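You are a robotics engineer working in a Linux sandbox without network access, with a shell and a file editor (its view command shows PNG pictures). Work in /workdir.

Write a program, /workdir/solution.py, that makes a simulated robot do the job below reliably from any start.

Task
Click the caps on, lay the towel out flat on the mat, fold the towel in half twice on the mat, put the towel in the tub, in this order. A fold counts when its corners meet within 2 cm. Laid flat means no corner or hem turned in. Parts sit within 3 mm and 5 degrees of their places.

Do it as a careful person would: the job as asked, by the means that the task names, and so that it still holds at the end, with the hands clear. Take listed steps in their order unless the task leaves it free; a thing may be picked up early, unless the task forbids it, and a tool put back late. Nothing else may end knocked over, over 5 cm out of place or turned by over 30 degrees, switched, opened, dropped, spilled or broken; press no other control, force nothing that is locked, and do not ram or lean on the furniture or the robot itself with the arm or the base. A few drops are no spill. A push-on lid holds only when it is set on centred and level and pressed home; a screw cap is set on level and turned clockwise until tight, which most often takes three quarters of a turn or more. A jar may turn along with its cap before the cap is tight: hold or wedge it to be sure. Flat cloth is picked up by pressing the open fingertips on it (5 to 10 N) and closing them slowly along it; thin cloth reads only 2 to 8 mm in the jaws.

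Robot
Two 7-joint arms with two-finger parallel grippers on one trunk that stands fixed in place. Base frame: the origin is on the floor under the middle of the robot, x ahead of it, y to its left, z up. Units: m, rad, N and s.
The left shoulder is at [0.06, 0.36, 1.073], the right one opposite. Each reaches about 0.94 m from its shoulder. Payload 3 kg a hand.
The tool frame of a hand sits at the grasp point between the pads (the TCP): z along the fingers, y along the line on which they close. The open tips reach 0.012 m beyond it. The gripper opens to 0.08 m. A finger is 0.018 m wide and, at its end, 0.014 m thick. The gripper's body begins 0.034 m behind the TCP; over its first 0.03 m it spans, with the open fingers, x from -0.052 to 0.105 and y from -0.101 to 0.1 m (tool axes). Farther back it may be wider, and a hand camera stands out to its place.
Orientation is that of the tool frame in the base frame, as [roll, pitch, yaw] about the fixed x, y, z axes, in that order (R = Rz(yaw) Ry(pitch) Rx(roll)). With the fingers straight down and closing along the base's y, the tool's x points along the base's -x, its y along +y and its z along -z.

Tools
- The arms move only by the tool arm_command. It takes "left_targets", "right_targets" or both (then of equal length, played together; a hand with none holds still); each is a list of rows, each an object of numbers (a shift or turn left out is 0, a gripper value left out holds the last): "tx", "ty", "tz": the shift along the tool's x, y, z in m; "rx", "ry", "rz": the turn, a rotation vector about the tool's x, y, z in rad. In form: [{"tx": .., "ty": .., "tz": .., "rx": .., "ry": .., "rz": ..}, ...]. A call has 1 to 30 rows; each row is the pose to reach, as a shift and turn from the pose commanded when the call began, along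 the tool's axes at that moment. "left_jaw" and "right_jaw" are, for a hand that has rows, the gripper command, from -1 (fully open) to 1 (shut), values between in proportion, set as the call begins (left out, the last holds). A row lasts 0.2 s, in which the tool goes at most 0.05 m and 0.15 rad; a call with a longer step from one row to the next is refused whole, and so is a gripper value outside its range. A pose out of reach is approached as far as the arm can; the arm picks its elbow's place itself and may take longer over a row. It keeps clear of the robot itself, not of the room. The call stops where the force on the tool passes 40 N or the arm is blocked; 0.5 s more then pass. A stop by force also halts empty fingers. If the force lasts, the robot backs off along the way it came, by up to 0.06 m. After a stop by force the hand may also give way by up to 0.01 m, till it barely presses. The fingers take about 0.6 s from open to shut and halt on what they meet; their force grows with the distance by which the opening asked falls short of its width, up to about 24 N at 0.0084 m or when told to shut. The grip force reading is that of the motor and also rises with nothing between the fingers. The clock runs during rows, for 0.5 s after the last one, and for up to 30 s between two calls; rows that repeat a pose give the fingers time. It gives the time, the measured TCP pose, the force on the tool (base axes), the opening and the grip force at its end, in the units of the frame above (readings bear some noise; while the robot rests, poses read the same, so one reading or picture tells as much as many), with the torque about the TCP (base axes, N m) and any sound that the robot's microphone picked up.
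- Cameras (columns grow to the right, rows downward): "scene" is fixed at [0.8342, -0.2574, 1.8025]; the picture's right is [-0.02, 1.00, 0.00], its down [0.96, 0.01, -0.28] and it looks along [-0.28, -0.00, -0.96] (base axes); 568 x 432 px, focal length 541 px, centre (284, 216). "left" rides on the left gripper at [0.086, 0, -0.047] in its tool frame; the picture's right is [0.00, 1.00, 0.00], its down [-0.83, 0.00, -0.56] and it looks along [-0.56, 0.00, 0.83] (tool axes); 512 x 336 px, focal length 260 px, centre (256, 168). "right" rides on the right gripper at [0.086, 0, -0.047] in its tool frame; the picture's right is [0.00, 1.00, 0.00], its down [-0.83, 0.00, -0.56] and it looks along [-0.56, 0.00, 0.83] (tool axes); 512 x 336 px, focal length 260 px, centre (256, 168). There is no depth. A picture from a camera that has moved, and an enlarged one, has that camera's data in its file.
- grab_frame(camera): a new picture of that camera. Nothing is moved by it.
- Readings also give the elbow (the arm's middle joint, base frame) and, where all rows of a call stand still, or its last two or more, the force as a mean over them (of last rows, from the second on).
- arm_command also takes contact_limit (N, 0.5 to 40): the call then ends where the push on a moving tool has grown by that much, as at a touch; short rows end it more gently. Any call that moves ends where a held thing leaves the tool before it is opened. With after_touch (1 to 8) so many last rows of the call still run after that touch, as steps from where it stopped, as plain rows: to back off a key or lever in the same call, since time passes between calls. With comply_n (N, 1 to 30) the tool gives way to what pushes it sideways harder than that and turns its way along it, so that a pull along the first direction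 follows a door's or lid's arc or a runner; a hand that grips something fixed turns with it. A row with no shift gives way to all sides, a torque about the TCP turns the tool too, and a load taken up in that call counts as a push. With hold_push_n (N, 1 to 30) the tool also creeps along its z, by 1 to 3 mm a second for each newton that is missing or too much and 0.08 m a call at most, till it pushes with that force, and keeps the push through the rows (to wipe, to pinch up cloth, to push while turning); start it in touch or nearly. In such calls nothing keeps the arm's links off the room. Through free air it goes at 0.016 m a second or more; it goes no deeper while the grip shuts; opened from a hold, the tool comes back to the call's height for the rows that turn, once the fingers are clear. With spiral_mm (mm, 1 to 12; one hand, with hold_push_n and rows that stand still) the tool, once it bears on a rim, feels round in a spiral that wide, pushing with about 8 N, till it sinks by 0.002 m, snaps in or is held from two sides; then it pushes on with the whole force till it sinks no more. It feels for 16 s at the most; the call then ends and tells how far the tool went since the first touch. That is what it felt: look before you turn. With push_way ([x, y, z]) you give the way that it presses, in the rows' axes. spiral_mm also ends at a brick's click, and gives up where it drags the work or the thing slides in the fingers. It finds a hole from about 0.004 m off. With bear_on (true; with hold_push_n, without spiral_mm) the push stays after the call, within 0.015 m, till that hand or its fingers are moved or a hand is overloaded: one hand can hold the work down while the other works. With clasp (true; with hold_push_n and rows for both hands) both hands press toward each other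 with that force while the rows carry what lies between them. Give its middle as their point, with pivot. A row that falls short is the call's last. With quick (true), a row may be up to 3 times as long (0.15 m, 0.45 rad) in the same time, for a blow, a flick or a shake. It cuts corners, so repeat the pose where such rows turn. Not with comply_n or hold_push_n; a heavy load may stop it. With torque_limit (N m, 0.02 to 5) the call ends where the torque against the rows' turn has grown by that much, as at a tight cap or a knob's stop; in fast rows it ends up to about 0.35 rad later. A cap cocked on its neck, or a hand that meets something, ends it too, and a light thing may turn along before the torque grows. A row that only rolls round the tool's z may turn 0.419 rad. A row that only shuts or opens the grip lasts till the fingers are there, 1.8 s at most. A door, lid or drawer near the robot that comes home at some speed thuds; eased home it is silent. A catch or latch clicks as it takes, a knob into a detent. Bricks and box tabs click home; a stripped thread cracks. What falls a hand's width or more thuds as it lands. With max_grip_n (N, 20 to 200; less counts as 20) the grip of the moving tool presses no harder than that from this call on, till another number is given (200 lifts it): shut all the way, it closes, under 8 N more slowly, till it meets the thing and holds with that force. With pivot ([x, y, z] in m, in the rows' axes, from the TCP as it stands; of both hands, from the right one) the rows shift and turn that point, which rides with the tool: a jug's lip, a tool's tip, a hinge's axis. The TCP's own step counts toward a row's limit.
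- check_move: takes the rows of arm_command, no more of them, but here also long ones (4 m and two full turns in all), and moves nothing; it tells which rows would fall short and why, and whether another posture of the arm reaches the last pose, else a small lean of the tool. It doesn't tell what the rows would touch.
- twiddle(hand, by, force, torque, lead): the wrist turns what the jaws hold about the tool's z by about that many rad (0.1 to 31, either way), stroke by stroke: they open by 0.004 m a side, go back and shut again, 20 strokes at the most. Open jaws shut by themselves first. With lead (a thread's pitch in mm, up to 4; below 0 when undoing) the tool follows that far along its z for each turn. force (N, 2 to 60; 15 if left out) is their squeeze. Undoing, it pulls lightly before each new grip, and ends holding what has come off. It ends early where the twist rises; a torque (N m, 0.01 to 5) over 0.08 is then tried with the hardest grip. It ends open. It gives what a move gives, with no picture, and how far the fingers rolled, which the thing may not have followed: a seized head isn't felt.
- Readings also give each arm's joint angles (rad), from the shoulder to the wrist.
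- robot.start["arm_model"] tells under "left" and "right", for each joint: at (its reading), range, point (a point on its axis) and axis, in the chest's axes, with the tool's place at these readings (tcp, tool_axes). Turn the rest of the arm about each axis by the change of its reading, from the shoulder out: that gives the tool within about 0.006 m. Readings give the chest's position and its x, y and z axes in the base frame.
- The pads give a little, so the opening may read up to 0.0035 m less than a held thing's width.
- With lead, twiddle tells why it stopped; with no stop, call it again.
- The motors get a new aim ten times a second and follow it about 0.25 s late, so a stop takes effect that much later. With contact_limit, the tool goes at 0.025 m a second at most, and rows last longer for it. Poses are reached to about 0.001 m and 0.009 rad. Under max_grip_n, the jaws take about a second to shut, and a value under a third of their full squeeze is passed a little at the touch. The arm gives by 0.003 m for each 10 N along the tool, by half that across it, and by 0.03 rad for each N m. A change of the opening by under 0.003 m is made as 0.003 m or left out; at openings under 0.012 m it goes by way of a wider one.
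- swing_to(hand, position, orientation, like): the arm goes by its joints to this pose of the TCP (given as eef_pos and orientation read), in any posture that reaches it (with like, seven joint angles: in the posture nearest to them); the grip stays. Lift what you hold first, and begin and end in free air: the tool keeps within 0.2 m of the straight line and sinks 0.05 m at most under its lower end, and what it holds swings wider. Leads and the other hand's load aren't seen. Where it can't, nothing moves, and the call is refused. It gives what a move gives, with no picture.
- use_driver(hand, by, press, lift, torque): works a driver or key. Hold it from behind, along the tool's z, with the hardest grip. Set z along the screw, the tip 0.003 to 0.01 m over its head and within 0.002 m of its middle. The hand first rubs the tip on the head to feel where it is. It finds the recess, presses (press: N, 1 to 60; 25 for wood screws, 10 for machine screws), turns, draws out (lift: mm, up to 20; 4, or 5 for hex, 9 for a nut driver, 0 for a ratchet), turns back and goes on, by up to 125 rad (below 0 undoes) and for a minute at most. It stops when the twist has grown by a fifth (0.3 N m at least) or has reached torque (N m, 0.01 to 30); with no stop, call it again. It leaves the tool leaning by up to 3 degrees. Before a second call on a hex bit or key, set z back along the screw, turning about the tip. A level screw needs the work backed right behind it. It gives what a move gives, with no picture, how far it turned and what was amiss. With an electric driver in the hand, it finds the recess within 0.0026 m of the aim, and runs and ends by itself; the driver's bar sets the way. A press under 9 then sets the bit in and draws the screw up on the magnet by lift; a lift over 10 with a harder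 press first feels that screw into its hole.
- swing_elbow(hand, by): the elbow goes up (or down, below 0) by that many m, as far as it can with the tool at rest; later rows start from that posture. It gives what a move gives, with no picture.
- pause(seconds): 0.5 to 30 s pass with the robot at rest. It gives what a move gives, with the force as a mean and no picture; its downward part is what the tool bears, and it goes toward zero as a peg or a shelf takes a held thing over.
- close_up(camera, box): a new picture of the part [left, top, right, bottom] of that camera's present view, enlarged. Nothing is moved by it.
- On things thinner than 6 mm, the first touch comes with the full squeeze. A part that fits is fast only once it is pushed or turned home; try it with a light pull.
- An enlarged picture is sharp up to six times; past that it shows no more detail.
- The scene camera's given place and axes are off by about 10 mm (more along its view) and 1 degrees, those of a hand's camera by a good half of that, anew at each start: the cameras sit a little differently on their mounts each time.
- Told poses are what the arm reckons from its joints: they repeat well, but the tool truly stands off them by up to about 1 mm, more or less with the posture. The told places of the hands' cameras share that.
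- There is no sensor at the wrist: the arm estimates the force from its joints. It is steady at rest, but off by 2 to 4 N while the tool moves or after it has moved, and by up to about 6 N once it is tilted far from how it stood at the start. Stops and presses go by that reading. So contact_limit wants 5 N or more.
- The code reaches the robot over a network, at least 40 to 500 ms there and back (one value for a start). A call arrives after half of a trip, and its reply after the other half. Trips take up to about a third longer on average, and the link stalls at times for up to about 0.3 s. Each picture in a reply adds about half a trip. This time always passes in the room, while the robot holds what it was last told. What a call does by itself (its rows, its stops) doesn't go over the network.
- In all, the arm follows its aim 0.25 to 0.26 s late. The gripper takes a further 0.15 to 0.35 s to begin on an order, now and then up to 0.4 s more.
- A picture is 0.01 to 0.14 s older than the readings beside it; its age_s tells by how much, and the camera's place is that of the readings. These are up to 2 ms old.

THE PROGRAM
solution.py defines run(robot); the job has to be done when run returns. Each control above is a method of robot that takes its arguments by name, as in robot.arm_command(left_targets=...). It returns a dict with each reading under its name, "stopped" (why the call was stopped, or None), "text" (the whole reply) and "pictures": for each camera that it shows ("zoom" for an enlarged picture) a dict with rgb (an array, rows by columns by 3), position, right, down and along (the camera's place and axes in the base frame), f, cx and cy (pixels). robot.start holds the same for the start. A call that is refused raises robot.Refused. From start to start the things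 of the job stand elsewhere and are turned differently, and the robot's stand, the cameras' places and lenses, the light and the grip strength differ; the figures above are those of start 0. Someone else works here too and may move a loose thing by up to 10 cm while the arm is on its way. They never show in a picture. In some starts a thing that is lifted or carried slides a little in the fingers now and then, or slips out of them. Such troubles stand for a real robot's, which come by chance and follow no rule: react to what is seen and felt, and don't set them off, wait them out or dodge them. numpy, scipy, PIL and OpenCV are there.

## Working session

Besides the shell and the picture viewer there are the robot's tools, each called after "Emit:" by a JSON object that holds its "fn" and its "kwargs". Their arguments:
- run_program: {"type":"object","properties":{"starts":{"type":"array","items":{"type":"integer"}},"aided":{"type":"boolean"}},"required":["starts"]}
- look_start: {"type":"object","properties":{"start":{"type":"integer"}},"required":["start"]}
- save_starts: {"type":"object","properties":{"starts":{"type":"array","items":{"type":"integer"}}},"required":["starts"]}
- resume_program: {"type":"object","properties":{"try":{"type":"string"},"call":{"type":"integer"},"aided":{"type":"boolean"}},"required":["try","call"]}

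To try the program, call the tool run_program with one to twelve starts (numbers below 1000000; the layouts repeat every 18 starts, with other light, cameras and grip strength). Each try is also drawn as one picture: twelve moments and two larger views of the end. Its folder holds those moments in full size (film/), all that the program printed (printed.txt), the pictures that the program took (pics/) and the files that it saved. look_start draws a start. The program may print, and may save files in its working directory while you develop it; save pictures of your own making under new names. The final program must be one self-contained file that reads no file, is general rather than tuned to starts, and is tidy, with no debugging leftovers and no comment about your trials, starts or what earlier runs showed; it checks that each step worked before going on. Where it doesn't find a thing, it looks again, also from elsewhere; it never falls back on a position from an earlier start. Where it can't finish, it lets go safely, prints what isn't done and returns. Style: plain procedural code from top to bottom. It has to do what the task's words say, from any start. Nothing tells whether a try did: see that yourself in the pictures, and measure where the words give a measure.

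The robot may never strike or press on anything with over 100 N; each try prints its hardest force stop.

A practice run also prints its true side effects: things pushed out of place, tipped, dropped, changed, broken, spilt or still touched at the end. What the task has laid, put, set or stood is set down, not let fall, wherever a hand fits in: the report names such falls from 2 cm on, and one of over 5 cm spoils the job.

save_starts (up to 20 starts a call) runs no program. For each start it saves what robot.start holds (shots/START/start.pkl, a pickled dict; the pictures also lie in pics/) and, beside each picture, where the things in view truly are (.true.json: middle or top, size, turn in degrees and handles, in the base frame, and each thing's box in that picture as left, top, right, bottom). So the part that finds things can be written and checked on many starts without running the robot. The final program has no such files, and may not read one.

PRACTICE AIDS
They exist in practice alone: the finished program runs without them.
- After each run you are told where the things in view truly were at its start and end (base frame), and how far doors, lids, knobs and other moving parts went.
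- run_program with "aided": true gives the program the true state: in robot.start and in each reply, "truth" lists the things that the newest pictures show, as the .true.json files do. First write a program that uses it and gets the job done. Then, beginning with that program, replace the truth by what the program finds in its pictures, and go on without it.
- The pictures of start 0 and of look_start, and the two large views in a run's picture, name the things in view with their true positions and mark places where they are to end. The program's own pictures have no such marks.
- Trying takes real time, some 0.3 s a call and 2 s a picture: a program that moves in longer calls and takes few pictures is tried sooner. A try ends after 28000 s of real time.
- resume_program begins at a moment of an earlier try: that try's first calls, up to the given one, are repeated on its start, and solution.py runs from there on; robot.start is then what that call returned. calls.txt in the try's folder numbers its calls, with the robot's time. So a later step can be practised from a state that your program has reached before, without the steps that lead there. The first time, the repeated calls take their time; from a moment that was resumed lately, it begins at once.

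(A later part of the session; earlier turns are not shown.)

Emit:
{"fn": "run_program", "kwargs": {"starts": [0,1,5,6,8,10,11,12,13,14,17,2], "aided": true}}

```text
start 0: the program ran to its end; ended at 523 s after 290 calls; force stops 1, the hardest at 40 N; side effects: none; picture: runs/095_start0/film.png
truly, at the start (base frame, m): glue manifold middle [0.608, -0.524, 0.763], turned 174.0 degrees; yellow port cap middle [0.719, -0.497, 0.749], turned -79.0 degrees; yellow port cap middle [0.585, -0.6, 0.749], turned -129.0 degrees; yellow port cap middle [0.468, -0.465, 0.749], turned 120.0 degrees; yellow port cap middle [0.453, -0.558, 0.749], turned -37.0 degrees; towel middle [0.77, 0.027, 0.756], its own corners [[0.745, 0.028, 0.741], [0.714, -0.04, 0.756], [0.729, 0.003, 0.777], [0.832, 0.138, 0.741]], 28% lying open; mat top [0.64, -0.255, 0.741], turned -90.0 degrees; tub middle [0.54, 0.07, 0.765], turned -90.0 degrees; burnt screen middle [0.89, -0.095, 0.765], turned -90.0 degrees; new screen middle [0.875, -0.155, 0.765], turned -90.0 degrees; screen retainer middle [0.92, -0.035, 0.745], turned -90.0 degrees
truly, at the end (base frame, m): glue manifold middle [0.608, -0.524, 0.763], turned 174.0 degrees; yellow port cap middle [0.719, -0.497, 0.749], turned -79.0 degrees; yellow port cap middle [0.585, -0.6, 0.749], turned -129.0 degrees; yellow port cap middle [0.468, -0.465, 0.749], turned 120.0 degrees; yellow port cap middle [0.453, -0.558, 0.749], turned -37.0 degrees; towel middle [0.537, 0.072, 0.748], its own corners [[0.481, 0.009, 0.754], [0.495, -0.005, 0.748], [0.455, -0.002, 0.747], [0.453, 0.006, 0.746]], 29% lying open; mat top [0.64, -0.255, 0.741], turned -90.0 degrees; tub top [0.54, 0.07, 0.744], turned -90.0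 degrees; tub middle [0.54, 0.07, 0.765], turned -90.0 degrees

start 1: the program ran to its end; ended at 549 s after 316 calls; force stops 6, the hardest at 40 N; side effects: none; picture: runs/095_start1/film.png
truly, at the start (base frame, m): glue manifold middle [0.603, -0.413, 0.763], turned -91.0 degrees; yellow port cap middle [0.523, -0.399, 0.749], turned -16.0 degrees; yellow port cap middle [0.415, -0.439, 0.749], turned 48.0 degrees; yellow port cap middle [0.362, -0.449, 0.749], turned -148.0 degrees; yellow port cap middle [0.371, -0.409, 0.749], turned 178.0 degrees; towel middle [0.683, 0.158, 0.756], its own corners [[0.659, 0.152, 0.741], [0.666, 0.093, 0.78], [0.669, 0.089, 0.774], [0.68, 0.276, 0.741]], 28% lying open; mat top [0.54, -0.155, 0.741], turned -90.0 degrees; tub top [0.44, 0.17, 0.744], turned -90.0 degrees; tub middle [0.44, 0.17, 0.765], turned -90.0 degrees; scrap tray middle [0.72, -0.425, 0.755], turned -90.0 degrees; filter bell middle [0.785, -0.295, 0.777], turned -90.0 degrees; black thumb nut middle [0.815, -0.36, 0.749], turned -90.0 degrees; rubber stamp middle [0.49, 0.455, 0.918], turned -90.0 degrees; burnt screen middle [0.79, 0.005, 0.765], turned -90.0 degrees; new screen middle [0.775, -0.055, 0.765], turned -90.0 degrees; test record slip middle [0.375, 0.44, 0.881], its own corners [[0.325, 0.474, 0.88], [0.325, 0.406, 0.881], [0.425, 0.406, 0.88], [0.425, 0.474, 0.88]], 100% lying open
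truly, at the end (base frame, m): glue manifold middle [0.603, -0.413, 0.763], turned -91.0 degrees; yellow port cap middle [0.523, -0.399, 0.749], turned -16.0 degrees; yellow port cap middle [0.415, -0.439, 0.749], turned 48.0 degrees; yellow port cap middle [0.362, -0.449, 0.749], turned -148.0 degrees; yellow port cap middle [0.371, -0.409, 0.749], turned 178.0 degrees; towel middle [0.445, 0.175, 0.748], its own corners [[0.378, 0.112, 0.752], [0.383, 0.097, 0.749], [0.376, 0.1, 0.749], [0.381, 0.094, 0.749]], 26% lying open; mat top [0.54, -0.155, 0.741], turned -90.0 degrees; tub top [0.441, 0.172, 0.744], turned -90.0 degrees; test record slip middle [0.375, 0.44, 0.881], its own corners [[0.325, 0.474, 0.88], [0.325, 0.406, 0.881], [0.425, 0.406, 0.88], [0.425, 0.474, 0.88]], 100% lying open; rubber stamp middle [0.49, 0.455, 0.918], turned -90.0 degrees; scrap tray middle [0.72, -0.425, 0.755], turned -90.0 degrees; tub middle [0.441, 0.172, 0.765], turned -90.0 degrees; filter bell middle [0.785, -0.295, 0.777], turned -90.0 degrees

start 5: the program ran to its end; ended at 642 s after 382 calls; force stops 6, the hardest at 40 N; side effects: none; picture: runs/095_start5/film.png
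truly, at the start (base frame, m): glue manifold middle [0.558, -0.52, 0.763], turned 146.0 degrees; yellow port cap middle [0.441, -0.486, 0.749], turned 22.0 degrees; yellow port cap middle [0.448, -0.55, 0.749], turned -56.0 degrees; yellow port cap middle [0.367, -0.464, 0.749], turned -34.0 degrees; yellow port cap middle [0.37, -0.515, 0.749], turned 44.0 degrees; towel middle [0.698, 0.085, 0.755], its own corners [[0.678, 0.092, 0.741], [0.652, 0.017, 0.745], [0.658, 0.039, 0.749], [0.776, 0.183, 0.741]], 29% lying open; mat top [0.54, -0.255, 0.741], turned -90.0 degrees; tub top [0.44, 0.07, 0.744], turned -90.0 degrees; new screen middle [0.775, -0.155, 0.765], turned -90.0 degrees; burnt screen middle [0.79, -0.095, 0.765], turned -90.0 degrees; tub middle [0.44, 0.07, 0.765], turned -90.0 degrees; screen retainer middle [0.82, -0.035, 0.745], turned -90.0 degrees; glue filter base middle [0.795, -0.27, 0.803], turned -90.0 degrees; filter bell middle [0.785, -0.395, 0.777], turned -90.0 degrees
truly, at the end (base frame, m): glue manifold middle [0.558, -0.52, 0.763], turned 146.0 degrees; yellow port cap middle [0.441, -0.486, 0.749], turned 22.0 degrees; yellow port cap middle [0.448, -0.55, 0.749], turned -56.0 degrees; yellow port cap middle [0.367, -0.464, 0.749], turned -34.0 degrees; yellow port cap middle [0.37, -0.515, 0.749], turned 44.0 degrees; towel middle [0.46, -0.228, 0.745], its own corners [[0.395, -0.285, 0.747], [0.406, -0.301, 0.746], [0.38, -0.296, 0.742], [0.387, -0.305, 0.742]], 28% lying open; mat top [0.54, -0.255, 0.741], turned -90.0 degrees; tub top [0.44, 0.07, 0.744], turned -90.0 degrees; test record slip middle [0.375, 0.34, 0.881], its own corners [[0.325, 0.374, 0.88], [0.325, 0.306, 0.881], [0.425, 0.306, 0.88], [0.425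, 0.374, 0.88]], 100% lying open; rubber stamp middle [0.49, 0.355, 0.918], turned -90.0 degrees; test record slip middle [0.379, 0.412, 0.881], its own corners [[0.329, 0.446, 0.88], [0.329, 0.378, 0.88], [0.429, 0.378, 0.88], [0.429, 0.446, 0.88]], 100% lying open; ink pad middle [0.485, 0.455, 0.886], turned -88.0 degrees; bronze bush middle [0.59, 0.435, 0.912], slid to 0.0 (shut 0.0, open 0.01); stem guide block middle [0.59, 0.435, 0.895], turned -96.0 degrees; tub middle [0.44, 0.07, 0.765], turned -90.0 degrees
truly, parts that move: bronze bush slides from 0 (shut) to 10 (open) mm: 0 at the start, 0 to 0 on the way, 0 at the end

start 6: the program ran to its end; ended at 571 s after 292 calls; force stops 7, the hardest at 40 N; side effects: none; picture: runs/095_start6/film.png
truly, at the start (base frame, m): glue manifold middle [0.509, -0.645, 0.763], turned -156.0 degrees; yellow port cap middle [0.399, -0.646, 0.749], turned 127.0 degrees; yellow port cap middle [0.591, -0.726, 0.749], turned -78.0 degrees; yellow port cap middle [0.301, -0.748, 0.749], turned 177.0 degrees; yellow port cap middle [0.512, -0.74, 0.749], turned -138.0 degrees; towel middle [0.624, -0.042, 0.755], its own corners [[0.601, -0.036, 0.741], [0.562, -0.103, 0.748], [0.595, -0.05, 0.765], [0.691, 0.048, 0.741]], 28% lying open; mat top [0.49, -0.405, 0.741], turned -90.0 degrees; tub top [0.39, -0.08, 0.744], turned -90.0 degrees; tub middle [0.39, -0.08, 0.765], turned -90.0 degrees; burnt screen middle [0.74, -0.245, 0.765], turned -90.0 degrees; screen retainer middle [0.77, -0.185, 0.745], turned -90.0 degrees; new screen middle [0.725, -0.305, 0.765], turned -90.0 degrees; test record slip middle [0.329, 0.262, 0.881], its own corners [[0.279, 0.296, 0.88], [0.279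, 0.228, 0.88], [0.379, 0.228, 0.88], [0.379, 0.296, 0.88]], 100% lying open
truly, at the end (base frame, m): glue manifold middle [0.509, -0.645, 0.763], turned -156.0 degrees; yellow port cap middle [0.399, -0.646, 0.749], turned 127.0 degrees; yellow port cap middle [0.591, -0.726, 0.749], turned -78.0 degrees; yellow port cap middle [0.512, -0.74, 0.749], turned -138.0 degrees; towel middle [0.408, -0.073, 0.748], its own corners [[0.347, -0.142, 0.752], [0.355, -0.159, 0.747], [0.344, -0.156, 0.746], [0.338, -0.143, 0.745]], 27% lying open; mat top [0.49, -0.405, 0.741], turned -90.0 degrees; tub top [0.39, -0.079, 0.744], turned -90.0 degrees; rubber stamp middle [0.44, 0.205, 0.918], turned -90.0 degrees; test record slip middle [0.325, 0.19, 0.881], its own corners [[0.275, 0.224, 0.88], [0.275, 0.156, 0.881], [0.375, 0.156, 0.88], [0.375, 0.224, 0.88]], 100% lying open; test record slip middle [0.329, 0.262, 0.881], its own corners [[0.279, 0.296, 0.88], [0.279, 0.228, 0.88], [0.379, 0.228, 0.88], [0.379, 0.296, 0.88]], 100% lying open; scrap tray middle [0.67, -0.675, 0.755], turned -90.0 degrees; filter bell middle [0.735, -0.545, 0.777], turned -90.0 degrees; tub middle [0.39, -0.079, 0.765], turned -90.0 degrees; black thumb nut middle [0.765, -0.61, 0.749], turned -90.0 degrees; glue filter base middle [0.745, -0.42, 0.803], turned -90.0 degrees

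start 8: the program ran to its end; ended at 602 s after 299 calls; force stops 11, the hardest at 40 N; side effects: none; picture: runs/095_start8/film.png
truly, at the start (base frame, m): glue manifold middle [0.451, -0.539, 0.763], turned -9.0 degrees; yellow port cap middle [0.357, -0.612, 0.749], turned 35.0 degrees; yellow port cap middle [0.571, -0.567, 0.749], turned 46.0 degrees; yellow port cap middle [0.414, -0.646, 0.749], turned 119.0 degrees; yellow port cap middle [0.546, -0.642, 0.749], turned 9.0 degrees; towel middle [0.588, -0.02, 0.755], its own corners [[0.57, -0.016, 0.741], [0.535, -0.076, 0.755], [0.553, -0.078, 0.753], [0.633, 0.084, 0.741]], 28% lying open; mat top [0.49, -0.305, 0.741], turned -90.0 degrees; tub top [0.39, 0.02, 0.744], turned -90.0 degrees; tub middle [0.39, 0.02, 0.765], turned -90.0 degrees; rubber stamp middle [0.44, 0.305, 0.918], turned -90.0 degrees; scrap tray middle [0.67, -0.575, 0.755], turned -90.0 degrees; burnt screen middle [0.74, -0.145, 0.765], turned -90.0 degrees; filter bell middle [0.735, -0.445, 0.777], turned -90.0 degrees; new screen middle [0.725, -0.205, 0.765], turned -90.0 degrees; test record slip middle [0.325, 0.29, 0.881], its own corners [[0.275, 0.324, 0.88], [0.275, 0.256, 0.881], [0.375, 0.256, 0.88], [0.375, 0.324, 0.88]], 100% lying open; screen retainer middle [0.77, -0.085, 0.745], turned -90.0 degrees
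truly, at the end (base frame, m): glue manifold middle [0.451, -0.539, 0.763], turned -9.0 degrees; yellow port cap middle [0.357, -0.612, 0.749], turned 35.0 degrees; yellow port cap middle [0.571, -0.567, 0.749], turned 46.0 degrees; yellow port cap middle [0.414, -0.646, 0.749], turned 119.0 degrees; yellow port cap middle [0.546, -0.642, 0.749], turned 9.0 degrees; towel middle [0.4, 0.028, 0.748], its own corners [[0.341, -0.041, 0.754], [0.349, -0.057, 0.748], [0.338, -0.055, 0.747], [0.341, -0.055, 0.746]], 26% lying open; mat top [0.49, -0.305, 0.741], turned -90.0 degrees; tub top [0.39, 0.02, 0.744], turned -90.0 degrees; rubber stamp middle [0.44, 0.305, 0.918], turned -90.0 degrees; test record slip middle [0.325, 0.29, 0.881], its own corners [[0.275, 0.324, 0.88], [0.275, 0.256, 0.881], [0.375, 0.256, 0.88], [0.375, 0.324, 0.88]], 100% lying open; test record slip middle [0.329, 0.362, 0.881], its own corners [[0.279, 0.396, 0.88], [0.279, 0.328, 0.88], [0.379, 0.328, 0.88], [0.379, 0.396, 0.88]], 100% lying open; ink pad middle [0.435, 0.405, 0.886], turned -88.0 degrees; test record slip middle [0.325, 0.434, 0.881], its own corners [[0.275, 0.468, 0.88], [0.275, 0.4, 0.88], [0.375, 0.4, 0.88], [0.375, 0.468, 0.88]], 100% lying open; stem guide block middle [0.54, 0.385, 0.895], turned -96.0 degrees; scrap tray middle [0.67, -0.575, 0.755], turned -90.0 degrees; filter bell middle [0.735, -0.445, 0.777], turned -90.0 degrees

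start 10: the program ran to its end; ended at 556 s after 285 calls; force stops 0; side effects: none; picture: runs/095_start10/film.png
truly, at the start (base frame, m): glue manifold middle [0.615, -0.501, 0.764], turned -143.0 degrees; yellow port cap middle [0.693, -0.644, 0.749], turned -116.0 degrees; yellow port cap middle [0.513, -0.521, 0.749], turned -1.0 degrees; yellow port cap middle [0.472, -0.533, 0.749], turned -5.0 degrees; yellow port cap middle [0.595, -0.611, 0.749], turned 43.0 degrees; towel middle [0.743, -0.022, 0.755], its own corners [[0.722, -0.019, 0.741], [0.71, -0.094, 0.744], [0.711, -0.079, 0.749], [0.802, 0.087, 0.741]], 29% lying open; mat top [0.64, -0.305, 0.741], turned -90.0 degrees; tub top [0.54, 0.02, 0.744], turned -90.0 degrees; tub middle [0.54, 0.02, 0.765], turned -90.0 degrees; test record slip middle [0.475, 0.29, 0.881], its own corners [[0.425, 0.324, 0.88], [0.425, 0.256, 0.881], [0.525, 0.256, 0.88], [0.525, 0.324, 0.88]], 100% lying open
truly, at the end (base frame, m): glue manifold middle [0.615, -0.501, 0.764], turned -145.0 degrees; yellow port cap middle [0.693, -0.644, 0.749], turned -116.0 degrees; yellow port cap middle [0.513, -0.521, 0.749], turned -1.0 degrees; yellow port cap middle [0.472, -0.533, 0.749], turned -5.0 degrees; yellow port cap middle [0.595, -0.611, 0.749], turned 43.0 degrees; towel middle [0.549, 0.035, 0.75], its own corners [[0.501, -0.033, 0.754], [0.512, -0.044, 0.75], [0.482, -0.05, 0.746], [0.484, -0.052, 0.745]], 27% lying open; mat top [0.64, -0.305, 0.741], turned -90.0 degrees; tub top [0.54, 0.02, 0.744], turned -90.0 degrees; test record slip middle [0.475, 0.29, 0.881], its own corners [[0.425, 0.324, 0.88], [0.425, 0.256, 0.881], [0.525, 0.256, 0.88], [0.525, 0.324, 0.88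]], 100% lying open; tub middle [0.54, 0.02, 0.765], turned -90.0 degrees

start 11: the program ran to its end; ended at 493 s after 291 calls; force stops 7, the hardest at 40 N; side effects: none; picture: runs/095_start11/film.png
truly, at the start (base frame, m): glue manifold middle [0.615, -0.455, 0.763], turned 180.0 degrees; yellow port cap middle [0.508, -0.468, 0.749], turned 63.0 degrees; yellow port cap middle [0.428, -0.509, 0.749], turned -159.0 degrees; yellow port cap middle [0.672, -0.406, 0.749], turned -114.0 degrees; yellow port cap middle [0.582, -0.528, 0.749], turned 164.0 degrees; towel middle [0.732, 0.121, 0.756], its own corners [[0.71, 0.115, 0.741], [0.7, 0.067, 0.757], [0.713, 0.048, 0.754], [0.735, 0.238, 0.741]], 28% lying open; mat top [0.59, -0.205, 0.741], turned -90.0 degrees; tub top [0.49, 0.12, 0.744], turned -90.0 degrees; tub middle [0.49, 0.12, 0.765], turned -90.0 degrees; test record slip middle [0.425, 0.39, 0.881], its own corners [[0.375, 0.424, 0.88], [0.375, 0.356, 0.881], [0.475, 0.356, 0.88], [0.475, 0.424, 0.88]], 100% lying open; scrap tray middle [0.77, -0.475, 0.755], turned -90.0 degrees; filter bell middle [0.835, -0.345, 0.777], turned -90.0 degrees
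truly, at the end (base frame, m): glue manifold middle [0.615, -0.455, 0.763], turned 180.0 degrees; yellow port cap middle [0.508, -0.468, 0.749], turned 63.0 degrees; yellow port cap middle [0.428, -0.509, 0.749], turned -159.0 degrees; yellow port cap middle [0.672, -0.406, 0.749], turned -114.0 degrees; yellow port cap middle [0.582, -0.528, 0.749], turned 164.0 degrees; towel middle [0.502, 0.12, 0.749], its own corners [[0.448, 0.046, 0.753], [0.468, 0.026, 0.745], [0.45, 0.033, 0.747], [0.44, 0.043, 0.746]], 27% lying open; mat top [0.59, -0.205, 0.741], turned -90.0 degrees; tub top [0.49, 0.12, 0.744], turned -90.0 degrees; tub middle [0.49, 0.12, 0.765], turned -90.0 degrees; scrap tray middle [0.77, -0.475, 0.755], turned -90.0 degrees

start 12: the program ran to its end; ended at 641 s after 326 calls; force stops 0; side effects: none; picture: runs/095_start12/film.png
truly, at the start (base frame, m): glue manifold middle [0.667, -0.472, 0.764], turned 106.0 degrees; yellow port cap middle [0.513, -0.61, 0.749], turned 20.0 degrees; yellow port cap middle [0.471, -0.577, 0.749], turned -159.0 degrees; yellow port cap middle [0.721, -0.607, 0.749], turned 66.0 degrees; yellow port cap middle [0.465, -0.48, 0.749], turned 127.0 degrees; towel middle [0.771, 0.09, 0.756], its own corners [[0.751, 0.094, 0.741], [0.723, 0.029, 0.75], [0.724, 0.036, 0.754], [0.812, 0.195, 0.741]], 26% lying open; mat top [0.64, -0.255, 0.741], turned -90.0 degrees; tub top [0.54, 0.07, 0.744], turned -90.0 degrees; tub middle [0.54, 0.07, 0.765], turned -90.0 degrees; burnt screen middle [0.89, -0.095, 0.765], turned -90.0 degrees; test record slip middle [0.475, 0.34, 0.881], its own corners [[0.425, 0.374, 0.88], [0.425, 0.306, 0.881], [0.525, 0.306, 0.88], [0.525, 0.374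, 0.88]], 100% lying open; new screen middle [0.875, -0.155, 0.765], turned -90.0 degrees; screen retainer middle [0.92, -0.035, 0.745], turned -90.0 degrees; test record slip middle [0.479, 0.412, 0.881], its own corners [[0.429, 0.446, 0.88], [0.429, 0.378, 0.88], [0.529, 0.378, 0.88], [0.529, 0.446, 0.88]], 100% lying open; scrap tray middle [0.82, -0.525, 0.755], turned -90.0 degrees
truly, at the end (base frame, m): glue manifold middle [0.667, -0.472, 0.764], turned 106.0 degrees; yellow port cap middle [0.513, -0.61, 0.749], turned 20.0 degrees; yellow port cap middle [0.471, -0.577, 0.749], turned -159.0 degrees; yellow port cap middle [0.721, -0.607, 0.749], turned 66.0 degrees; yellow port cap middle [0.465, -0.48, 0.749], turned 127.0 degrees; towel middle [0.567, -0.228, 0.745], its own corners [[0.502, -0.297, 0.751], [0.503, -0.303, 0.742], [0.496, -0.3, 0.742], [0.494, -0.291, 0.742]], 26% lying open; mat top [0.64, -0.255, 0.741], turned -90.0 degrees; tub top [0.54, 0.07, 0.744], turned -90.0 degrees; test record slip middle [0.475, 0.34, 0.881], its own corners [[0.425, 0.374, 0.88], [0.425, 0.306, 0.881], [0.525, 0.306, 0.88], [0.525, 0.374, 0.88]], 100% lying open; test record slip middle [0.479, 0.412, 0.881], its own corners [[0.429, 0.446, 0.88], [0.429, 0.378, 0.88], [0.529, 0.378, 0.88], [0.529, 0.446, 0.88]], 100% lying open; tub middle [0.54, 0.07, 0.765], turned -90.0 degrees; new screen middle [0.875, -0.155, 0.765], turned -90.0 degrees; glue filter base middle [0.895, -0.27, 0.803], turned -90.0 degrees

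start 13: the program ran to its end; ended at 503 s after 298 calls; force stops 10, the hardest at 40 N; side effects: none; picture: runs/095_start13/film.png
truly, at the start (base frame, m): glue manifold middle [0.59, -0.35, 0.764], turned -138.0 degrees; yellow port cap middle [0.32, -0.457, 0.749], turned -133.0 degrees; yellow port cap middle [0.409, -0.379, 0.749], turned -95.0 degrees; yellow port cap middle [0.572, -0.497, 0.749], turned -169.0 degrees; yellow port cap middle [0.487, -0.389, 0.749], turned -4.0 degrees; towel middle [0.668, 0.179, 0.756], its own corners [[0.645, 0.176, 0.741], [0.628, 0.117, 0.767], [0.646, 0.11, 0.758], [0.714, 0.3, 0.741]], 31% lying open; mat top [0.54, -0.155, 0.741], turned -90.0 degrees; tub top [0.44, 0.17, 0.744], turned -90.0 degrees; burnt screen middle [0.79, 0.005, 0.765], turned -90.0 degrees; new screen middle [0.775, -0.055, 0.765], turned -90.0 degrees; scrap tray middle [0.72, -0.425, 0.755], turned -90.0 degrees; tub middle [0.44, 0.17, 0.765], turned -90.0 degrees; screen retainer middle [0.82, 0.065, 0.745], turned -90.0 degrees; glue filter base middle [0.795, -0.17, 0.803], turned -90.0 degrees; filter bell middle [0.785, -0.295, 0.777], turned -90.0 degrees
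truly, at the end (base frame, m): glue manifold middle [0.59, -0.35, 0.764], turned -138.0 degrees; yellow port cap middle [0.32, -0.457, 0.749], turned -133.0 degrees; yellow port cap middle [0.409, -0.379, 0.749], turned -95.0 degrees; yellow port cap middle [0.572, -0.497, 0.749], turned -169.0 degrees; yellow port cap middle [0.487, -0.389, 0.749], turned -4.0 degrees; towel middle [0.446, 0.175, 0.748], its own corners [[0.381, 0.109, 0.75], [0.393, 0.091, 0.751], [0.384, 0.094, 0.75], [0.395, 0.085, 0.746]], 27% lying open; mat top [0.54, -0.155, 0.741], turned -90.0 degrees; tub top [0.44, 0.17, 0.744], turned -90.0 degrees; test record slip middle [0.375, 0.44, 0.881], its own corners [[0.325, 0.474, 0.88], [0.325, 0.406, 0.881], [0.425, 0.406, 0.88], [0.425, 0.474, 0.88]], 100% lying open; rubber stamp middle [0.49, 0.455, 0.918], turned -90.0 degrees; scrap tray middle [0.72, -0.425, 0.755], turned -90.0 degrees; tub middle [0.44, 0.17, 0.765], turned -90.0 degrees; press lever middle [0.788, 0.49, 1.164], turned to -0.0 degrees (shut 0.0, open 105.0); filter bell middle [0.785, -0.295, 0.777], turned -90.0 degrees
truly, parts that move: press lever turns from 0 (shut) to 105 (open) degrees: -0 at the start, -0 to -0 on the way, -0 at the end

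start 14: the program ran to its end; ended at 605 s after 294 calls; force stops 7, the hardest at 40 N; side effects: none; picture: runs/095_start14/film.png
truly, at the start (base frame, m): glue manifold middle [0.454, -0.49, 0.763], turned 92.0 degrees; yellow port cap middle [0.579, -0.521, 0.749], turned 92.0 degrees; yellow port cap middle [0.635, -0.436, 0.749], turned -162.0 degrees; yellow port cap middle [0.399, -0.492, 0.749], turned 37.0 degrees; yellow port cap middle [0.587, -0.446, 0.749], turned 100.0 degrees; towel middle [0.733, 0.128, 0.758], its own corners [[0.714, 0.118, 0.741], [0.708, 0.055, 0.756], [0.716, 0.069, 0.768], [0.732, 0.246, 0.741]], 26% lying open; mat top [0.59, -0.205, 0.741], turned -90.0 degrees; tub top [0.49, 0.12, 0.744], turned -90.0 degrees; tub middle [0.49, 0.12, 0.765], turned -90.0 degrees
truly, at the end (base frame, m): glue manifold middle [0.454, -0.49, 0.763], turned 92.0 degrees; yellow port cap middle [0.579, -0.521, 0.749], turned 92.0 degrees; yellow port cap middle [0.635, -0.436, 0.749], turned -162.0 degrees; yellow port cap middle [0.399, -0.492, 0.749], turned 37.0 degrees; yellow port cap middle [0.587, -0.446, 0.749], turned 100.0 degrees; towel middle [0.496, 0.121, 0.748], its own corners [[0.441, 0.056, 0.751], [0.448, 0.042, 0.751], [0.421, 0.044, 0.746], [0.42, 0.045, 0.745]], 28% lying open; mat top [0.59, -0.205, 0.741], turned -90.0 degrees; tub top [0.49, 0.12, 0.744], turned -90.0 degrees; tub middle [0.49, 0.12, 0.765], turned -90.0 degrees; scrap tray middle [0.77, -0.475, 0.755], turned -90.0 degrees

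start 17: the program ran to its end; ended at 644 s after 324 calls; force stops 2, the hardest at 40 N; side effects: none; picture: runs/095_start17/film.png
truly, at the start (base frame, m): glue manifold middle [0.686, -0.446, 0.763], turned -135.0 degrees; yellow port cap middle [0.533, -0.4, 0.749], turned 4.0 degrees; yellow port cap middle [0.457, -0.408, 0.749], turned 148.0 degrees; yellow port cap middle [0.572, -0.359, 0.749], turned -165.0 degrees; yellow port cap middle [0.524, -0.499, 0.749], turned 76.0 degrees; towel middle [0.749, 0.189, 0.756], its own corners [[0.728, 0.186, 0.741], [0.739, 0.105, 0.758], [0.706, 0.155, 0.765], [0.796, 0.308, 0.741]], 28% lying open; mat top [0.64, -0.155, 0.741], turned -90.0 degrees; tub middle [0.54, 0.17, 0.765], turned -90.0 degrees; burnt screen middle [0.89, 0.005, 0.765], turned -90.0 degrees; new screen middle [0.875, -0.055, 0.765], turned -90.0 degrees; screen retainer middle [0.92, 0.065, 0.745], turned -90.0 degrees; glue filter base middle [0.895, -0.17, 0.803], turned -90.0 degrees; filter bell middle [0.885, -0.295, 0.777], turned -90.0 degrees
truly, at the end (base frame, m): glue manifold middle [0.686, -0.446, 0.763], turned -135.0 degrees; yellow port cap middle [0.533, -0.4, 0.749], turned 4.0 degrees; yellow port cap middle [0.457, -0.408, 0.749], turned 148.0 degrees; yellow port cap middle [0.572, -0.359, 0.749], turned -165.0 degrees; yellow port cap middle [0.524, -0.499, 0.749], turned 76.0 degrees; towel middle [0.576, -0.137, 0.746], its own corners [[0.511, -0.217, 0.742], [0.518, -0.225, 0.742], [0.531, -0.213, 0.742], [0.516, -0.205, 0.742]], 26% lying open; mat top [0.64, -0.155, 0.741], turned -90.0 degrees; tub top [0.54, 0.17, 0.744], turned -90.0 degrees; tub middle [0.54, 0.17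, 0.765], turned -90.0 degrees; new screen middle [0.875, -0.055, 0.765], turned -90.0 degrees; burnt screen middle [0.89, 0.005, 0.765], turned -90.0 degrees; glue filter base middle [0.895, -0.17, 0.803], turned -90.0 degrees; screen retainer middle [0.92, 0.065, 0.745], turned -90.0 degrees; filter bell middle [0.885, -0.295, 0.777], turned -90.0 degrees; scrap tray middle [0.82, -0.425, 0.755], turned -90.0 degrees; black thumb nut middle [0.915, -0.36, 0.749], turned -90.0 degrees

start 2: the program ran to its end; ended at 644 s after 368 calls; force stops 1, the hardest at 40 N; side effects: none; picture: runs/095_start2/film.png
truly, at the start (base frame, m): glue manifold middle [0.472, -0.353, 0.764], turned -76.0 degrees; yellow port cap middle [0.345, -0.493, 0.749], turned -166.0 degrees; yellow port cap middle [0.463, -0.461, 0.749], turned 159.0 degrees; yellow port cap middle [0.516, -0.494, 0.749], turned -116.0 degrees; yellow port cap middle [0.598, -0.404, 0.749], turned 155.0 degrees; towel middle [0.661, 0.234, 0.758], its own corners [[0.644, 0.229, 0.741], [0.655, 0.162, 0.757], [0.633, 0.174, 0.763], [0.666, 0.358, 0.741]], 26% lying open; mat top [0.54, -0.155, 0.741], turned -90.0 degrees; tub top [0.44, 0.17, 0.744], turned -90.0 degrees; tub middle [0.44, 0.17, 0.765], turned -90.0 degrees; scrap tray middle [0.72, -0.425, 0.755], turned -90.0 degrees; filter bell middle [0.785, -0.295, 0.777], turned -90.0 degrees
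truly, at the end (base frame, m): glue manifold middle [0.472, -0.353, 0.764], turned -76.0 degrees; yellow port cap middle [0.345, -0.493, 0.749], turned -166.0 degrees; yellow port cap middle [0.463, -0.461, 0.749], turned 159.0 degrees; yellow port cap middle [0.516, -0.494, 0.749], turned -116.0 degrees; yellow port cap middle [0.598, -0.404, 0.749], turned 155.0 degrees; towel middle [0.516, -0.109, 0.742], its own corners [[0.363, 0.02, 0.747], [0.652, 0.05, 0.741], [0.666, -0.24, 0.746], [0.378, -0.267, 0.742]], 98% lying open; mat top [0.54, -0.155, 0.741], turned -90.0 degrees; tub top [0.44, 0.17, 0.744], turned -90.0 degrees; filter bell middle [0.785, -0.295, 0.777], turned -90.0 degrees; glue filter base middle [0.795, -0.17, 0.803], turned -90.0 degrees; tub middle [0.44, 0.17, 0.765], turned -90.0 degrees; new screen middle [0.775, -0.055, 0.765], turned -90.0 degrees; scrap tray middle [0.72, -0.425, 0.755], turned -90.0 degrees; black thumb nut middle [0.815, -0.36, 0.749], turned -90.0 degrees; burnt screen middle [0.79, 0.005, 0.765], turned -90.0 degrees; leaflet middle [0.979, -0.155, 0.873], turned -90.0 degrees
```

```bash
cd /workdir; python3 dev/brief.py runs/095_* | cut -c1-520; python3 dev/t52.py 095 | cut -c1-200; for s in 5 12 2 17; do echo == $s; grep -E "SEEN|FORCED|forced|TO MIDDLE|stroke|FLAT|did" runs/095_start$s/notes.txt | cut -c1-150; done
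```

```text
095_start0 one@19 r2.4 aslant@34 hem@55 c.946/t0 c.980/t0 c1.00/t0 FLAT@113z4,2,2,2 o-0.8 o1.7 l2.4 r2.4 S(152,296,0.95) b0 b11 l4.8 r2.0 P(149,151,0.96) FOLD212 Sl5.1 Sr3.4 Sl5.4 Sr3.4 Sl5.4 Sr3.1 T(161,173,0.87) TUB43 DONE@289
095_start1 one@19 r3.8 aslant@34 hem@54 c.925/t0 c.958/t0 c.992/t0 c.995/t0 FLAT@145z2,2,2,2 o1.9 o1.0 l2.5 r2.5 S(152,298,0.94) b0 b10 l4.0 r5.6 P(149,153,0.94) FOLD215 Sl5.6 Sr4.0 Sl5.2 Sr4.7 Sl4.9 Sr5.2 T(151,155,0.94) TUB18 DONE@315
095_start10 one@19 r2.5 aslant@34 hem@54 c.962/t0 c.999/t0 c1.02/t0 FLAT@111z3,5,2,2 o0.0 o2.0 l2.5 r2.5 S(153,296,0.96) b0 b8 b12 l4.0 r2.2 P(149,152,0.96) FOLD214 Sl4.7 Sr3.6 Sl5.0 Sr5.4 Sl4.3 Sr5.0 T(154,166,0.90) TUB30 DONE@284
095_start11 one@19 r2.8 aslant@34 hem@54 c.939/t0 c.959/t0 c1.02/t0 FLAT@124z4,4,2,2 o1.0 o0.1 l2.8 r2.8 S(153,298,0.95) b0 b11 l4.0 r7.2 P(148,151,0.94) FOLD212 Sl7.2 Sr3.6 Sl2.8 Sr6.8 Sl3.2 Sr6.2 T(155,165,0.88) TUB32 DONE@290
095_start12 one@19 r2.5 aslant@34 hem@54 c.933/t0 c.979/t0 c1.00/t0 FLAT@120z3,4,2,2 c1.00/t0 c.977/t0 c1.01/t0 c1.00/t0 FLAT@198z3,4,1,2 o-1.4 o-1.5 l2.5 r2.5 S(152,298,0.95) b0 b10 l3.6 r6.1 P(149,149,0.95) FOLD210 Sl5.4 Sr4.3 Sl10.8 Sr4.3 cap
095_start13 one@19 r2.4 aslant@34 hem@54 c.930/t0 c.977/t0 c.996/t0 FLAT@119z2,2,12,2 o1.9 o2.7 l2.4 r0.0 r2.4 S(153,298,0.93) b0 b12 l3.8 r2.1 P(149,150,0.96) FOLD215 Sl4.6 Sr4.2 Sl5.3 Sr3.5 Sl5.6 Sr3.8 T(151,157,0.93) TUB28 DONE@297
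095_start14 one@19 r6.5 aslant@34 hem@54 c.920/t0 c.974/t0 c1.02/t0 FLAT@120z3,2,2,2 o0.7 o-0.6 l2.5 r2.5 S(152,298,0.96) b0 b8 b10 l4.2 r2.1 P(149,156,0.96) FOLD214 Sl5.1 Sr3.9 Sl5.3 Sr3.3 Sl4.6 Sr4.2 T(157,171,0.89) TUB28 DONE@293
095_start17 one@19 r2.2 aslant@34 hem@53 c.940/t0 c.970/t0 c1.02/t0 FLAT@118z2,5,2,2 o1.6 o1.4 l2.5 r2.5 S(152,297,0.97) b0 b11 l4.3 r5.8 P(149,161,0.92) FOLD221 Sl5.4 Sr4.3 Sl10.8 Sr5.4 Sl11.2 Sr4.3 REGRIP19 Sl10.1 Sr4.3 REGRIP20 cap
095_start2 one@19 tips@37 bared@47 hem@68 c.746/t20 REFUSED@86 REFUSED@86 REFUSED@86 hem@115 REFUSED@119 None@138 c.721/t9 hem@172 c.760/t16 hem@204 c.870/t0 c.925/t0 c.979/t0 c.994/t22 U22 c.985/t22 U22 c.999/t0 cap
095_start5 one@19 r2.5 aslant@34 hem@54 c.958/t0 c1.00/t0 c1.02/t0 FLAT@118z2,3,2,2 c1.03/t0 c1.02/t0 c1.02/t0 c1.02/t0 c1.01/t0 c1.02/t0 FLAT@238z2,4,2,2 o-1.5 o-0.6 l2.5 r0.0 r2.5 S(151,297,0.97) b0 b10 l3.9 r2.2 P(149,152,0.96) FOLD216 Sl5.0 Sr12.3 Sl3.9 Sr4.8 cap
095_start6 one@22 r2.6 aslant@37 hem@56 c.909/t0 c.993/t0 c1.00/t0 FLAT@119z2,3,2,2 o-1.7 o0.4 l2.2 r2.2 S(151,296,0.96) b0 b5 b11 l3.3 r5.9 P(149,150,0.94) FOLD215 Sl4.1 Sr3.7 Sl2.2 Sr11.1 Sl4.1 Sr7.0 T(154,163,0.90) TUB23 DONE@291
095_start8 one@19 r2.5 aslant@34 hem@53 c.935/t0 c.976/t0 c.994/t0 FLAT@115z4,2,2,2 o-0.2 o-1.0 l2.5 r0.0 r2.2 S(150,298,0.96) b0 b8 b10 l3.7 r5.6 P(149,158,0.92) FOLD218 Sl5.0 Sr4.0 Sl10.9 Sr5.9 Sl4.3 Sr6.2 T(152,154,0.94) TUB18 DONE@298
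095_start0   v0 12 ->  7 (2D  5) dx [ 7  4  0 -3] dy [ 1  2 -5  3] ['l5.1', 'r3.4']
095_start0   v1  7 -> 30 (2D 29) dx [17 17 -9 -7] dy [-1  2  1 -4] ['l5.4', 'r3.4']
095_start0   v2 30 -> 43 (2D 43) dx [14 -1  0  0] dy [-6  5 -1 -4] ['l5.4', 'r3.1']
095_start1   v1 15 -> 22 (2D 22) dx [ 2  5 -2 -2] dy [-1 -1  4 -4] ['l5.6', 'r4.0']
095_start1   v2 22 -> 15 (2D 15) dx [ 4 -9  5  4] dy [  2  14 -16   1] ['l5.2', 'r4.7']
095_start1   v0 15 -> 18 (2D 18) dx [ 0  1  3 -3] dy [ 1  2 -4  1] ['l4.9', 'r5.2']
095_start10  v2 14 -> 22 (2D 20) dx [16 14 -6 -9] dy [3 1 0 0] ['l4.7', 'r3.6']
095_start10  v0 22 -> 28 (2D 27) dx [ 6  5 -4 -1] dy [ 2  5 -3 -1] ['l5.0', 'r5.4']
095_start10  v1 28 -> 30 (2D 30) dx [ 5 -5  4  2] dy [ 4 11 -9 -2] ['l4.3', 'r5.0']
095_start11  v0 12 -> 15 (2D 15) dx [ 7  6 -7  0] dy [-3  3 -3 -1] ['l7.2', 'r3.6']
095_start11  v2 14 -> 32 (2D 32) dx [19 -1 -2  4] dy [-6  6 -2 -3] ['l3.2', 'r6.2']
095_start12  v1 10 -> 18 (2D 15) dx [ 4  7 -6 -2] dy [ 0  1 -2  0] ['l5.4', 'r4.3']
095_start13  v2 15 -> 19 (2D 19) dx [ 5 -6  4  3] dy [ 0 13 -9 -4] ['l4.6', 'r4.2']
095_start13  v0 19 -> 26 (2D 26) dx [ 1 -1  4 -2] dy [ 3  5 -8  4] ['l5.3', 'r3.5']
095_start13  v1 26 -> 28 (2D 27) dx [ 1  0  3 -2] dy [ 0 -1 -1  1] ['l5.6', 'r3.8']
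095_start14  v0 14 -> 13 (2D 12) dx [14  5 -3 -2] dy [ 2  2 -1  0] ['l5.1', 'r3.9']
095_start14  v1 13 -> 23 (2D 20) dx [ 3  7 -3 -4] dy [-1  3 -1 -1] ['l5.3', 'r3.3']
095_start14  v2 23 -> 28 (2D 28) dx [15  1  0 -1] dy [-1  9 -6 -3] ['l4.6', 'r4.2']
095_start17  v1 21 -> 18 (2D 18) dx [ 6  3 -6  2] dy [ 3  0 -2  3] ['l5.4', 'r4.3']
095_start5   v2 16 -> 16 (2D 16) dx [17 -1  1  1] dy [-1 13 -9 -5] ['l5.0', 'r12.3']
095_start5   v0 16 -> 26 (2D 26) dx [10  8 -3 -6] dy [ 2  4 -7  4] ['l3.9', 'r4.8']
095_start6   v0 15 -> 18 (2D 18) dx [ 8  3 -2 -2] dy [-4  7 -5 -2] ['l4.1', 'r3.7']
095_start6   v2 23 -> 23 (2D 23) dx [ 5  0 -3  3] dy [ 1  6 -5 -2] ['l4.1', 'r7.0']
095_start8   v1 18 -> 23 (2D 22) dx [-3  7 -3 -4] dy [ 4  4 -4  0] ['l5.0', 'r4.0']
095_start8   v0 20 -> 18 (2D 17) dx [ 3 -9  6  2] dy [  3  13 -12  -1] ['l4.3', 'r6.2']
== 5
[9 12s] SEEN 0.289 [163. 129. 179. 187.] [24.  0. 30.  0.] bow 22.9 off 433
[19 38s] did one
[34 66s] did aslant
[54 106s] did hem
[66 121s] SEEN 0.958 [269. 295. 291. 283.] [0. 0. 0. 0.] bow 17.2 off 168
[78 143s] stroke l y-2.4 l0.0 g16 s33 F[2. 0. 0.] r y0.8 l0.0 g16 s7 F[-0. -3.  3.]
[94 170s] SEEN 1.006 [288. 293. 295. 290.] [0. 0. 0. 0.] bow 3.3 off 163
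[103 191s] stroke l y-0.8 l0.0 g16 s7 F[-0.  2.  3.] r y-0.8 l0.0 g16 s22 F[-4.  4.  8.]
[118 210s] SEEN 1.024 [292. 294. 292. 295.] [0. 0. 0. 0.] bow 2.5 off 156
[118 210s] true FLAT (-157,-149,2) (139,-148,3) (137,148,2) (-158,145,2) open 1.0
[124 217s] SEEN 1.030 [292. 296. 293. 295.] [0. 0. 0. 0.] bow 3.4 off 157
[132 232s] stroke l y-2.7 l0.4 g0 s44 F[3. 0. 4.] r y0.4 l0.0 g0 s44 F[3. 0. 4.]
[133 234s] FORCED [-0.041 -0.018] T
[133 234s] true forced (-192,-165,2) (104,-159,3) (101,138,2) (-194,129,1) open 1.0
[145 250s] SEEN 1.023 [292. 295. 293. 292.] [0. 0. 0. 0.] bow 4.4 off 192
[154 266s] stroke l y-0.8 l0.0 g16 s7 F[-2.  1.  3.] r y-0.8 l0.0 g16 s13 F[-4.  2. 10.]
[169 288s] SEEN 1.029 [291. 298. 292. 295.] [0. 0. 0. 0.] bow 2.5 off 191
[178 304s] stroke l y-2.3 l0.0 g16 s11 F[-1. -2.  2.] r y0.8 l0.0 g16 s7 F[ 2. -2.  2.]
[193 326s] SEEN 1.026 [291. 297. 295. 293.] [0. 0. 0. 0.] bow 3.6 off 191
[193 326s] TO MIDDLE [0.037 0.015]
[201 341s] stroke l y-2.9 l0.0 g0 s40 F[-5. -2.  5.] r y0.4 l0.0 g0 s38 F[-3.  0.  7.]
[214 358s] SEEN 1.013 [290. 293. 291. 292.] [0. 0. 0. 0.] bow 3.3 off 172
[223 375s] stroke l y-0.8 l0.0 g16 s7 F[-1.  1.  5.] r y-0.8 l0.0 g16 s18 F[-4.  2. 10.]
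[238 395s] SEEN 1.027 [292. 297. 291. 295.] [0. 0. 0. 0.] bow 2.5 off 167
[238 395s] true FLAT (-169,-145,2) (128,-157,4) (137,141,2) (-157,148,2) open 1.0
== 12
[9 15s] SEEN 0.262 [149. 138. 164. 183.] [23. 27.  0.  5.] bow 27.2 off 464
[19 41s] did one
[34 71s] did aslant
[54 114s] did hem
[63 128s] SEEN 0.933 [263. 293. 276. 291.] [0. 0. 0. 0.] bow 11.7 off 163
[72 149s] stroke l y-0.8 l0.0 g16 s7 F[-8.  7. 14.] r y-0.6 l0.2 g16 s30 F[-3.  3.  6.]
[93 180s] SEEN 0.979 [288. 289. 285. 287.] [0. 0. 0. 0.] bow 2.9 off 163
[102 201s] stroke l y-2.7 l0.8 g16 s31 F[-3.  0.  4.] r y0.8 l0.0 g16 s7 F[-2. -2.  6.]
[120 229s] SEEN 1.005 [292. 288. 293. 290.] [0. 0. 0. 0.] bow 4.0 off 156
[120 229s] true FLAT (-153,-136,3) (141,-134,4) (142,156,2) (-156,157,2) open 0.98
[126 237s] SEEN 1.009 [293. 289. 294. 290.] [0. 0. 0. 0.] bow 4.3 off 156
[134 257s] stroke l y-1.0 l0.4 g0 s44 F[-4. -0.  6.] r y1.8 l0.2 g0 s44 F[ 1. -3.  4.]
[135 258s] FORCED [0.008 0.043] T
[135 258s] true forced (-131,-120,3) (153,-94,2) (147,194,1) (-149,170,2) open 0.96
[144 275s] SEEN 0.977 [290. 288. 290. 279.] [0. 0. 0. 0.] bow 3.7 off 192
[153 296s] stroke l y-0.9 l0.2 g16 s7 F[-1.  2.  6.] r y-0.7 l0.0 g16 s30 F[-2.  2.  4.]
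[171 326s] SEEN 1.014 [290. 294. 291. 295.] [0. 0. 0. 0.] bow 3.8 off 185
[180 346s] stroke l y-2.7 l0.6 g16 s16 F[-5.  2.  5.] r y0.8 l0.0 g16 s7 F[-0.  0.  5.]
[198 375s] SEEN 1.007 [293. 285. 294. 292.] [0. 0. 0. 0.] bow 2.7 off 188
[198 375s] true FLAT (-124,-119,3) (170,-98,4) (158,191,1) (-140,173,2) open 1.0
== 2
[9 12s] SEEN 0.271 [198. 177. 126. 152.] [ 0. 11. 42.  0.] bow 26.1 off 516
[19 38s] did one
[37 74s] did tips
[46 90s] stroke r y0.2 l0.0 g0 s65 F[-3. -1.  4.]
[47 91s] did bared
[68 129s] did hem
[77 143s] SEEN 0.746 [264. 242. 218. 299.] [ 0. 20.  0.  0.] bow 17.3 off 175
[115 200s] did hem
[138 259s] did None
[146 269s] SEEN 0.721 [277. 146. 244. 279.] [0. 9. 0. 0.] bow 70.9 off 170
[172 313s] did hem
[181 327s] SEEN 0.760 [263. 252. 216. 293.] [ 0. 16.  0.  0.] bow 13.5 off 189
[204 377s] did hem
[213 393s] SEEN 0.870 [263. 292. 275. 264.] [0. 0. 0. 0.] bow 17.3 off 175
[222 412s] stroke l y-2.3 l0.0 g16 s6 F[2. 1. 4.] r y1.6 l0.2 g0 s62 F[5. 3. 8.]
[237 433s] SEEN 0.925 [281. 276. 268. 292.] [0. 0. 0. 0.] bow 13.0 off 179
[246 453s] stroke l y-1.2 l0.2 g16 s49 F[ 2. -3.  4.] r y2.4 l0.0 g16 s6 F[ 3. -2.  4.]
[264 480s] SEEN 0.979 [294. 286. 288. 281.] [0. 0. 0. 0.] bow 11.9 off 192
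[273 497s] stroke l y-2.3 l0.0 g16 s35 F[-4. -3.  4.] r y1.0 l0.4 g16 s13 F[-8.  3. 38.]
[291 523s] SEEN 0.994 [288. 291. 296. 285.] [ 0. 22.  0.  0.] bow 14.7 off 198
[297 537s] stroke l y-2.3 l0.0 g0 s56 F[2. 0. 2.]
[315 566s] stroke l y-2.2 l0.0 g0 s70 F[-1. -2.  1.]
[324 577s] SEEN 0.985 [289. 286. 288. 293.] [ 0. 22.  0.  0.] bow 15.4 off 199
[330 589s] stroke l y-2.3 l0.0 g0 s56 F[ 0. -0.  4.]
[348 615s] stroke l y-2.2 l0.0 g0 s67 F[-3. -6.  4.]
[360 631s] SEEN 0.999 [288. 290. 292. 291.] [0. 0. 0. 0.] bow 4.5 off 204
== 17
[9 13s] SEEN 0.277 [136. 138. 186. 183.] [20.  0. 22. 20.] bow 17.2 off 465
[19 40s] did one
[34 73s] did aslant
[53 116s] did hem
[65 135s] SEEN 0.940 [272. 292. 289. 276.] [0. 0. 0. 0.] bow 9.8 off 163
[76 158s] stroke l y-2.3 l0.1 g16 s37 F[ 1. -0.  4.] r y0.8 l0.0 g16 s7 F[-1.  0.  5.]
[94 185s] SEEN 0.970 [278. 294. 292. 278.] [0. 0. 0. 0.] bow 5.5 off 168
[103 207s] stroke l y-0.8 l0.2 g16 s7 F[-2.  5.  3.] r y2.4 l0.0 g16 s33 F[-2.  4.  5.]
[118 232s] SEEN 1.024 [292. 297. 293. 294.] [0. 0. 0. 0.] bow 3.9 off 154
[118 232s] true FLAT (-143,-145,2) (153,-141,5) (143,152,2) (-150,149,2) open 0.99
```

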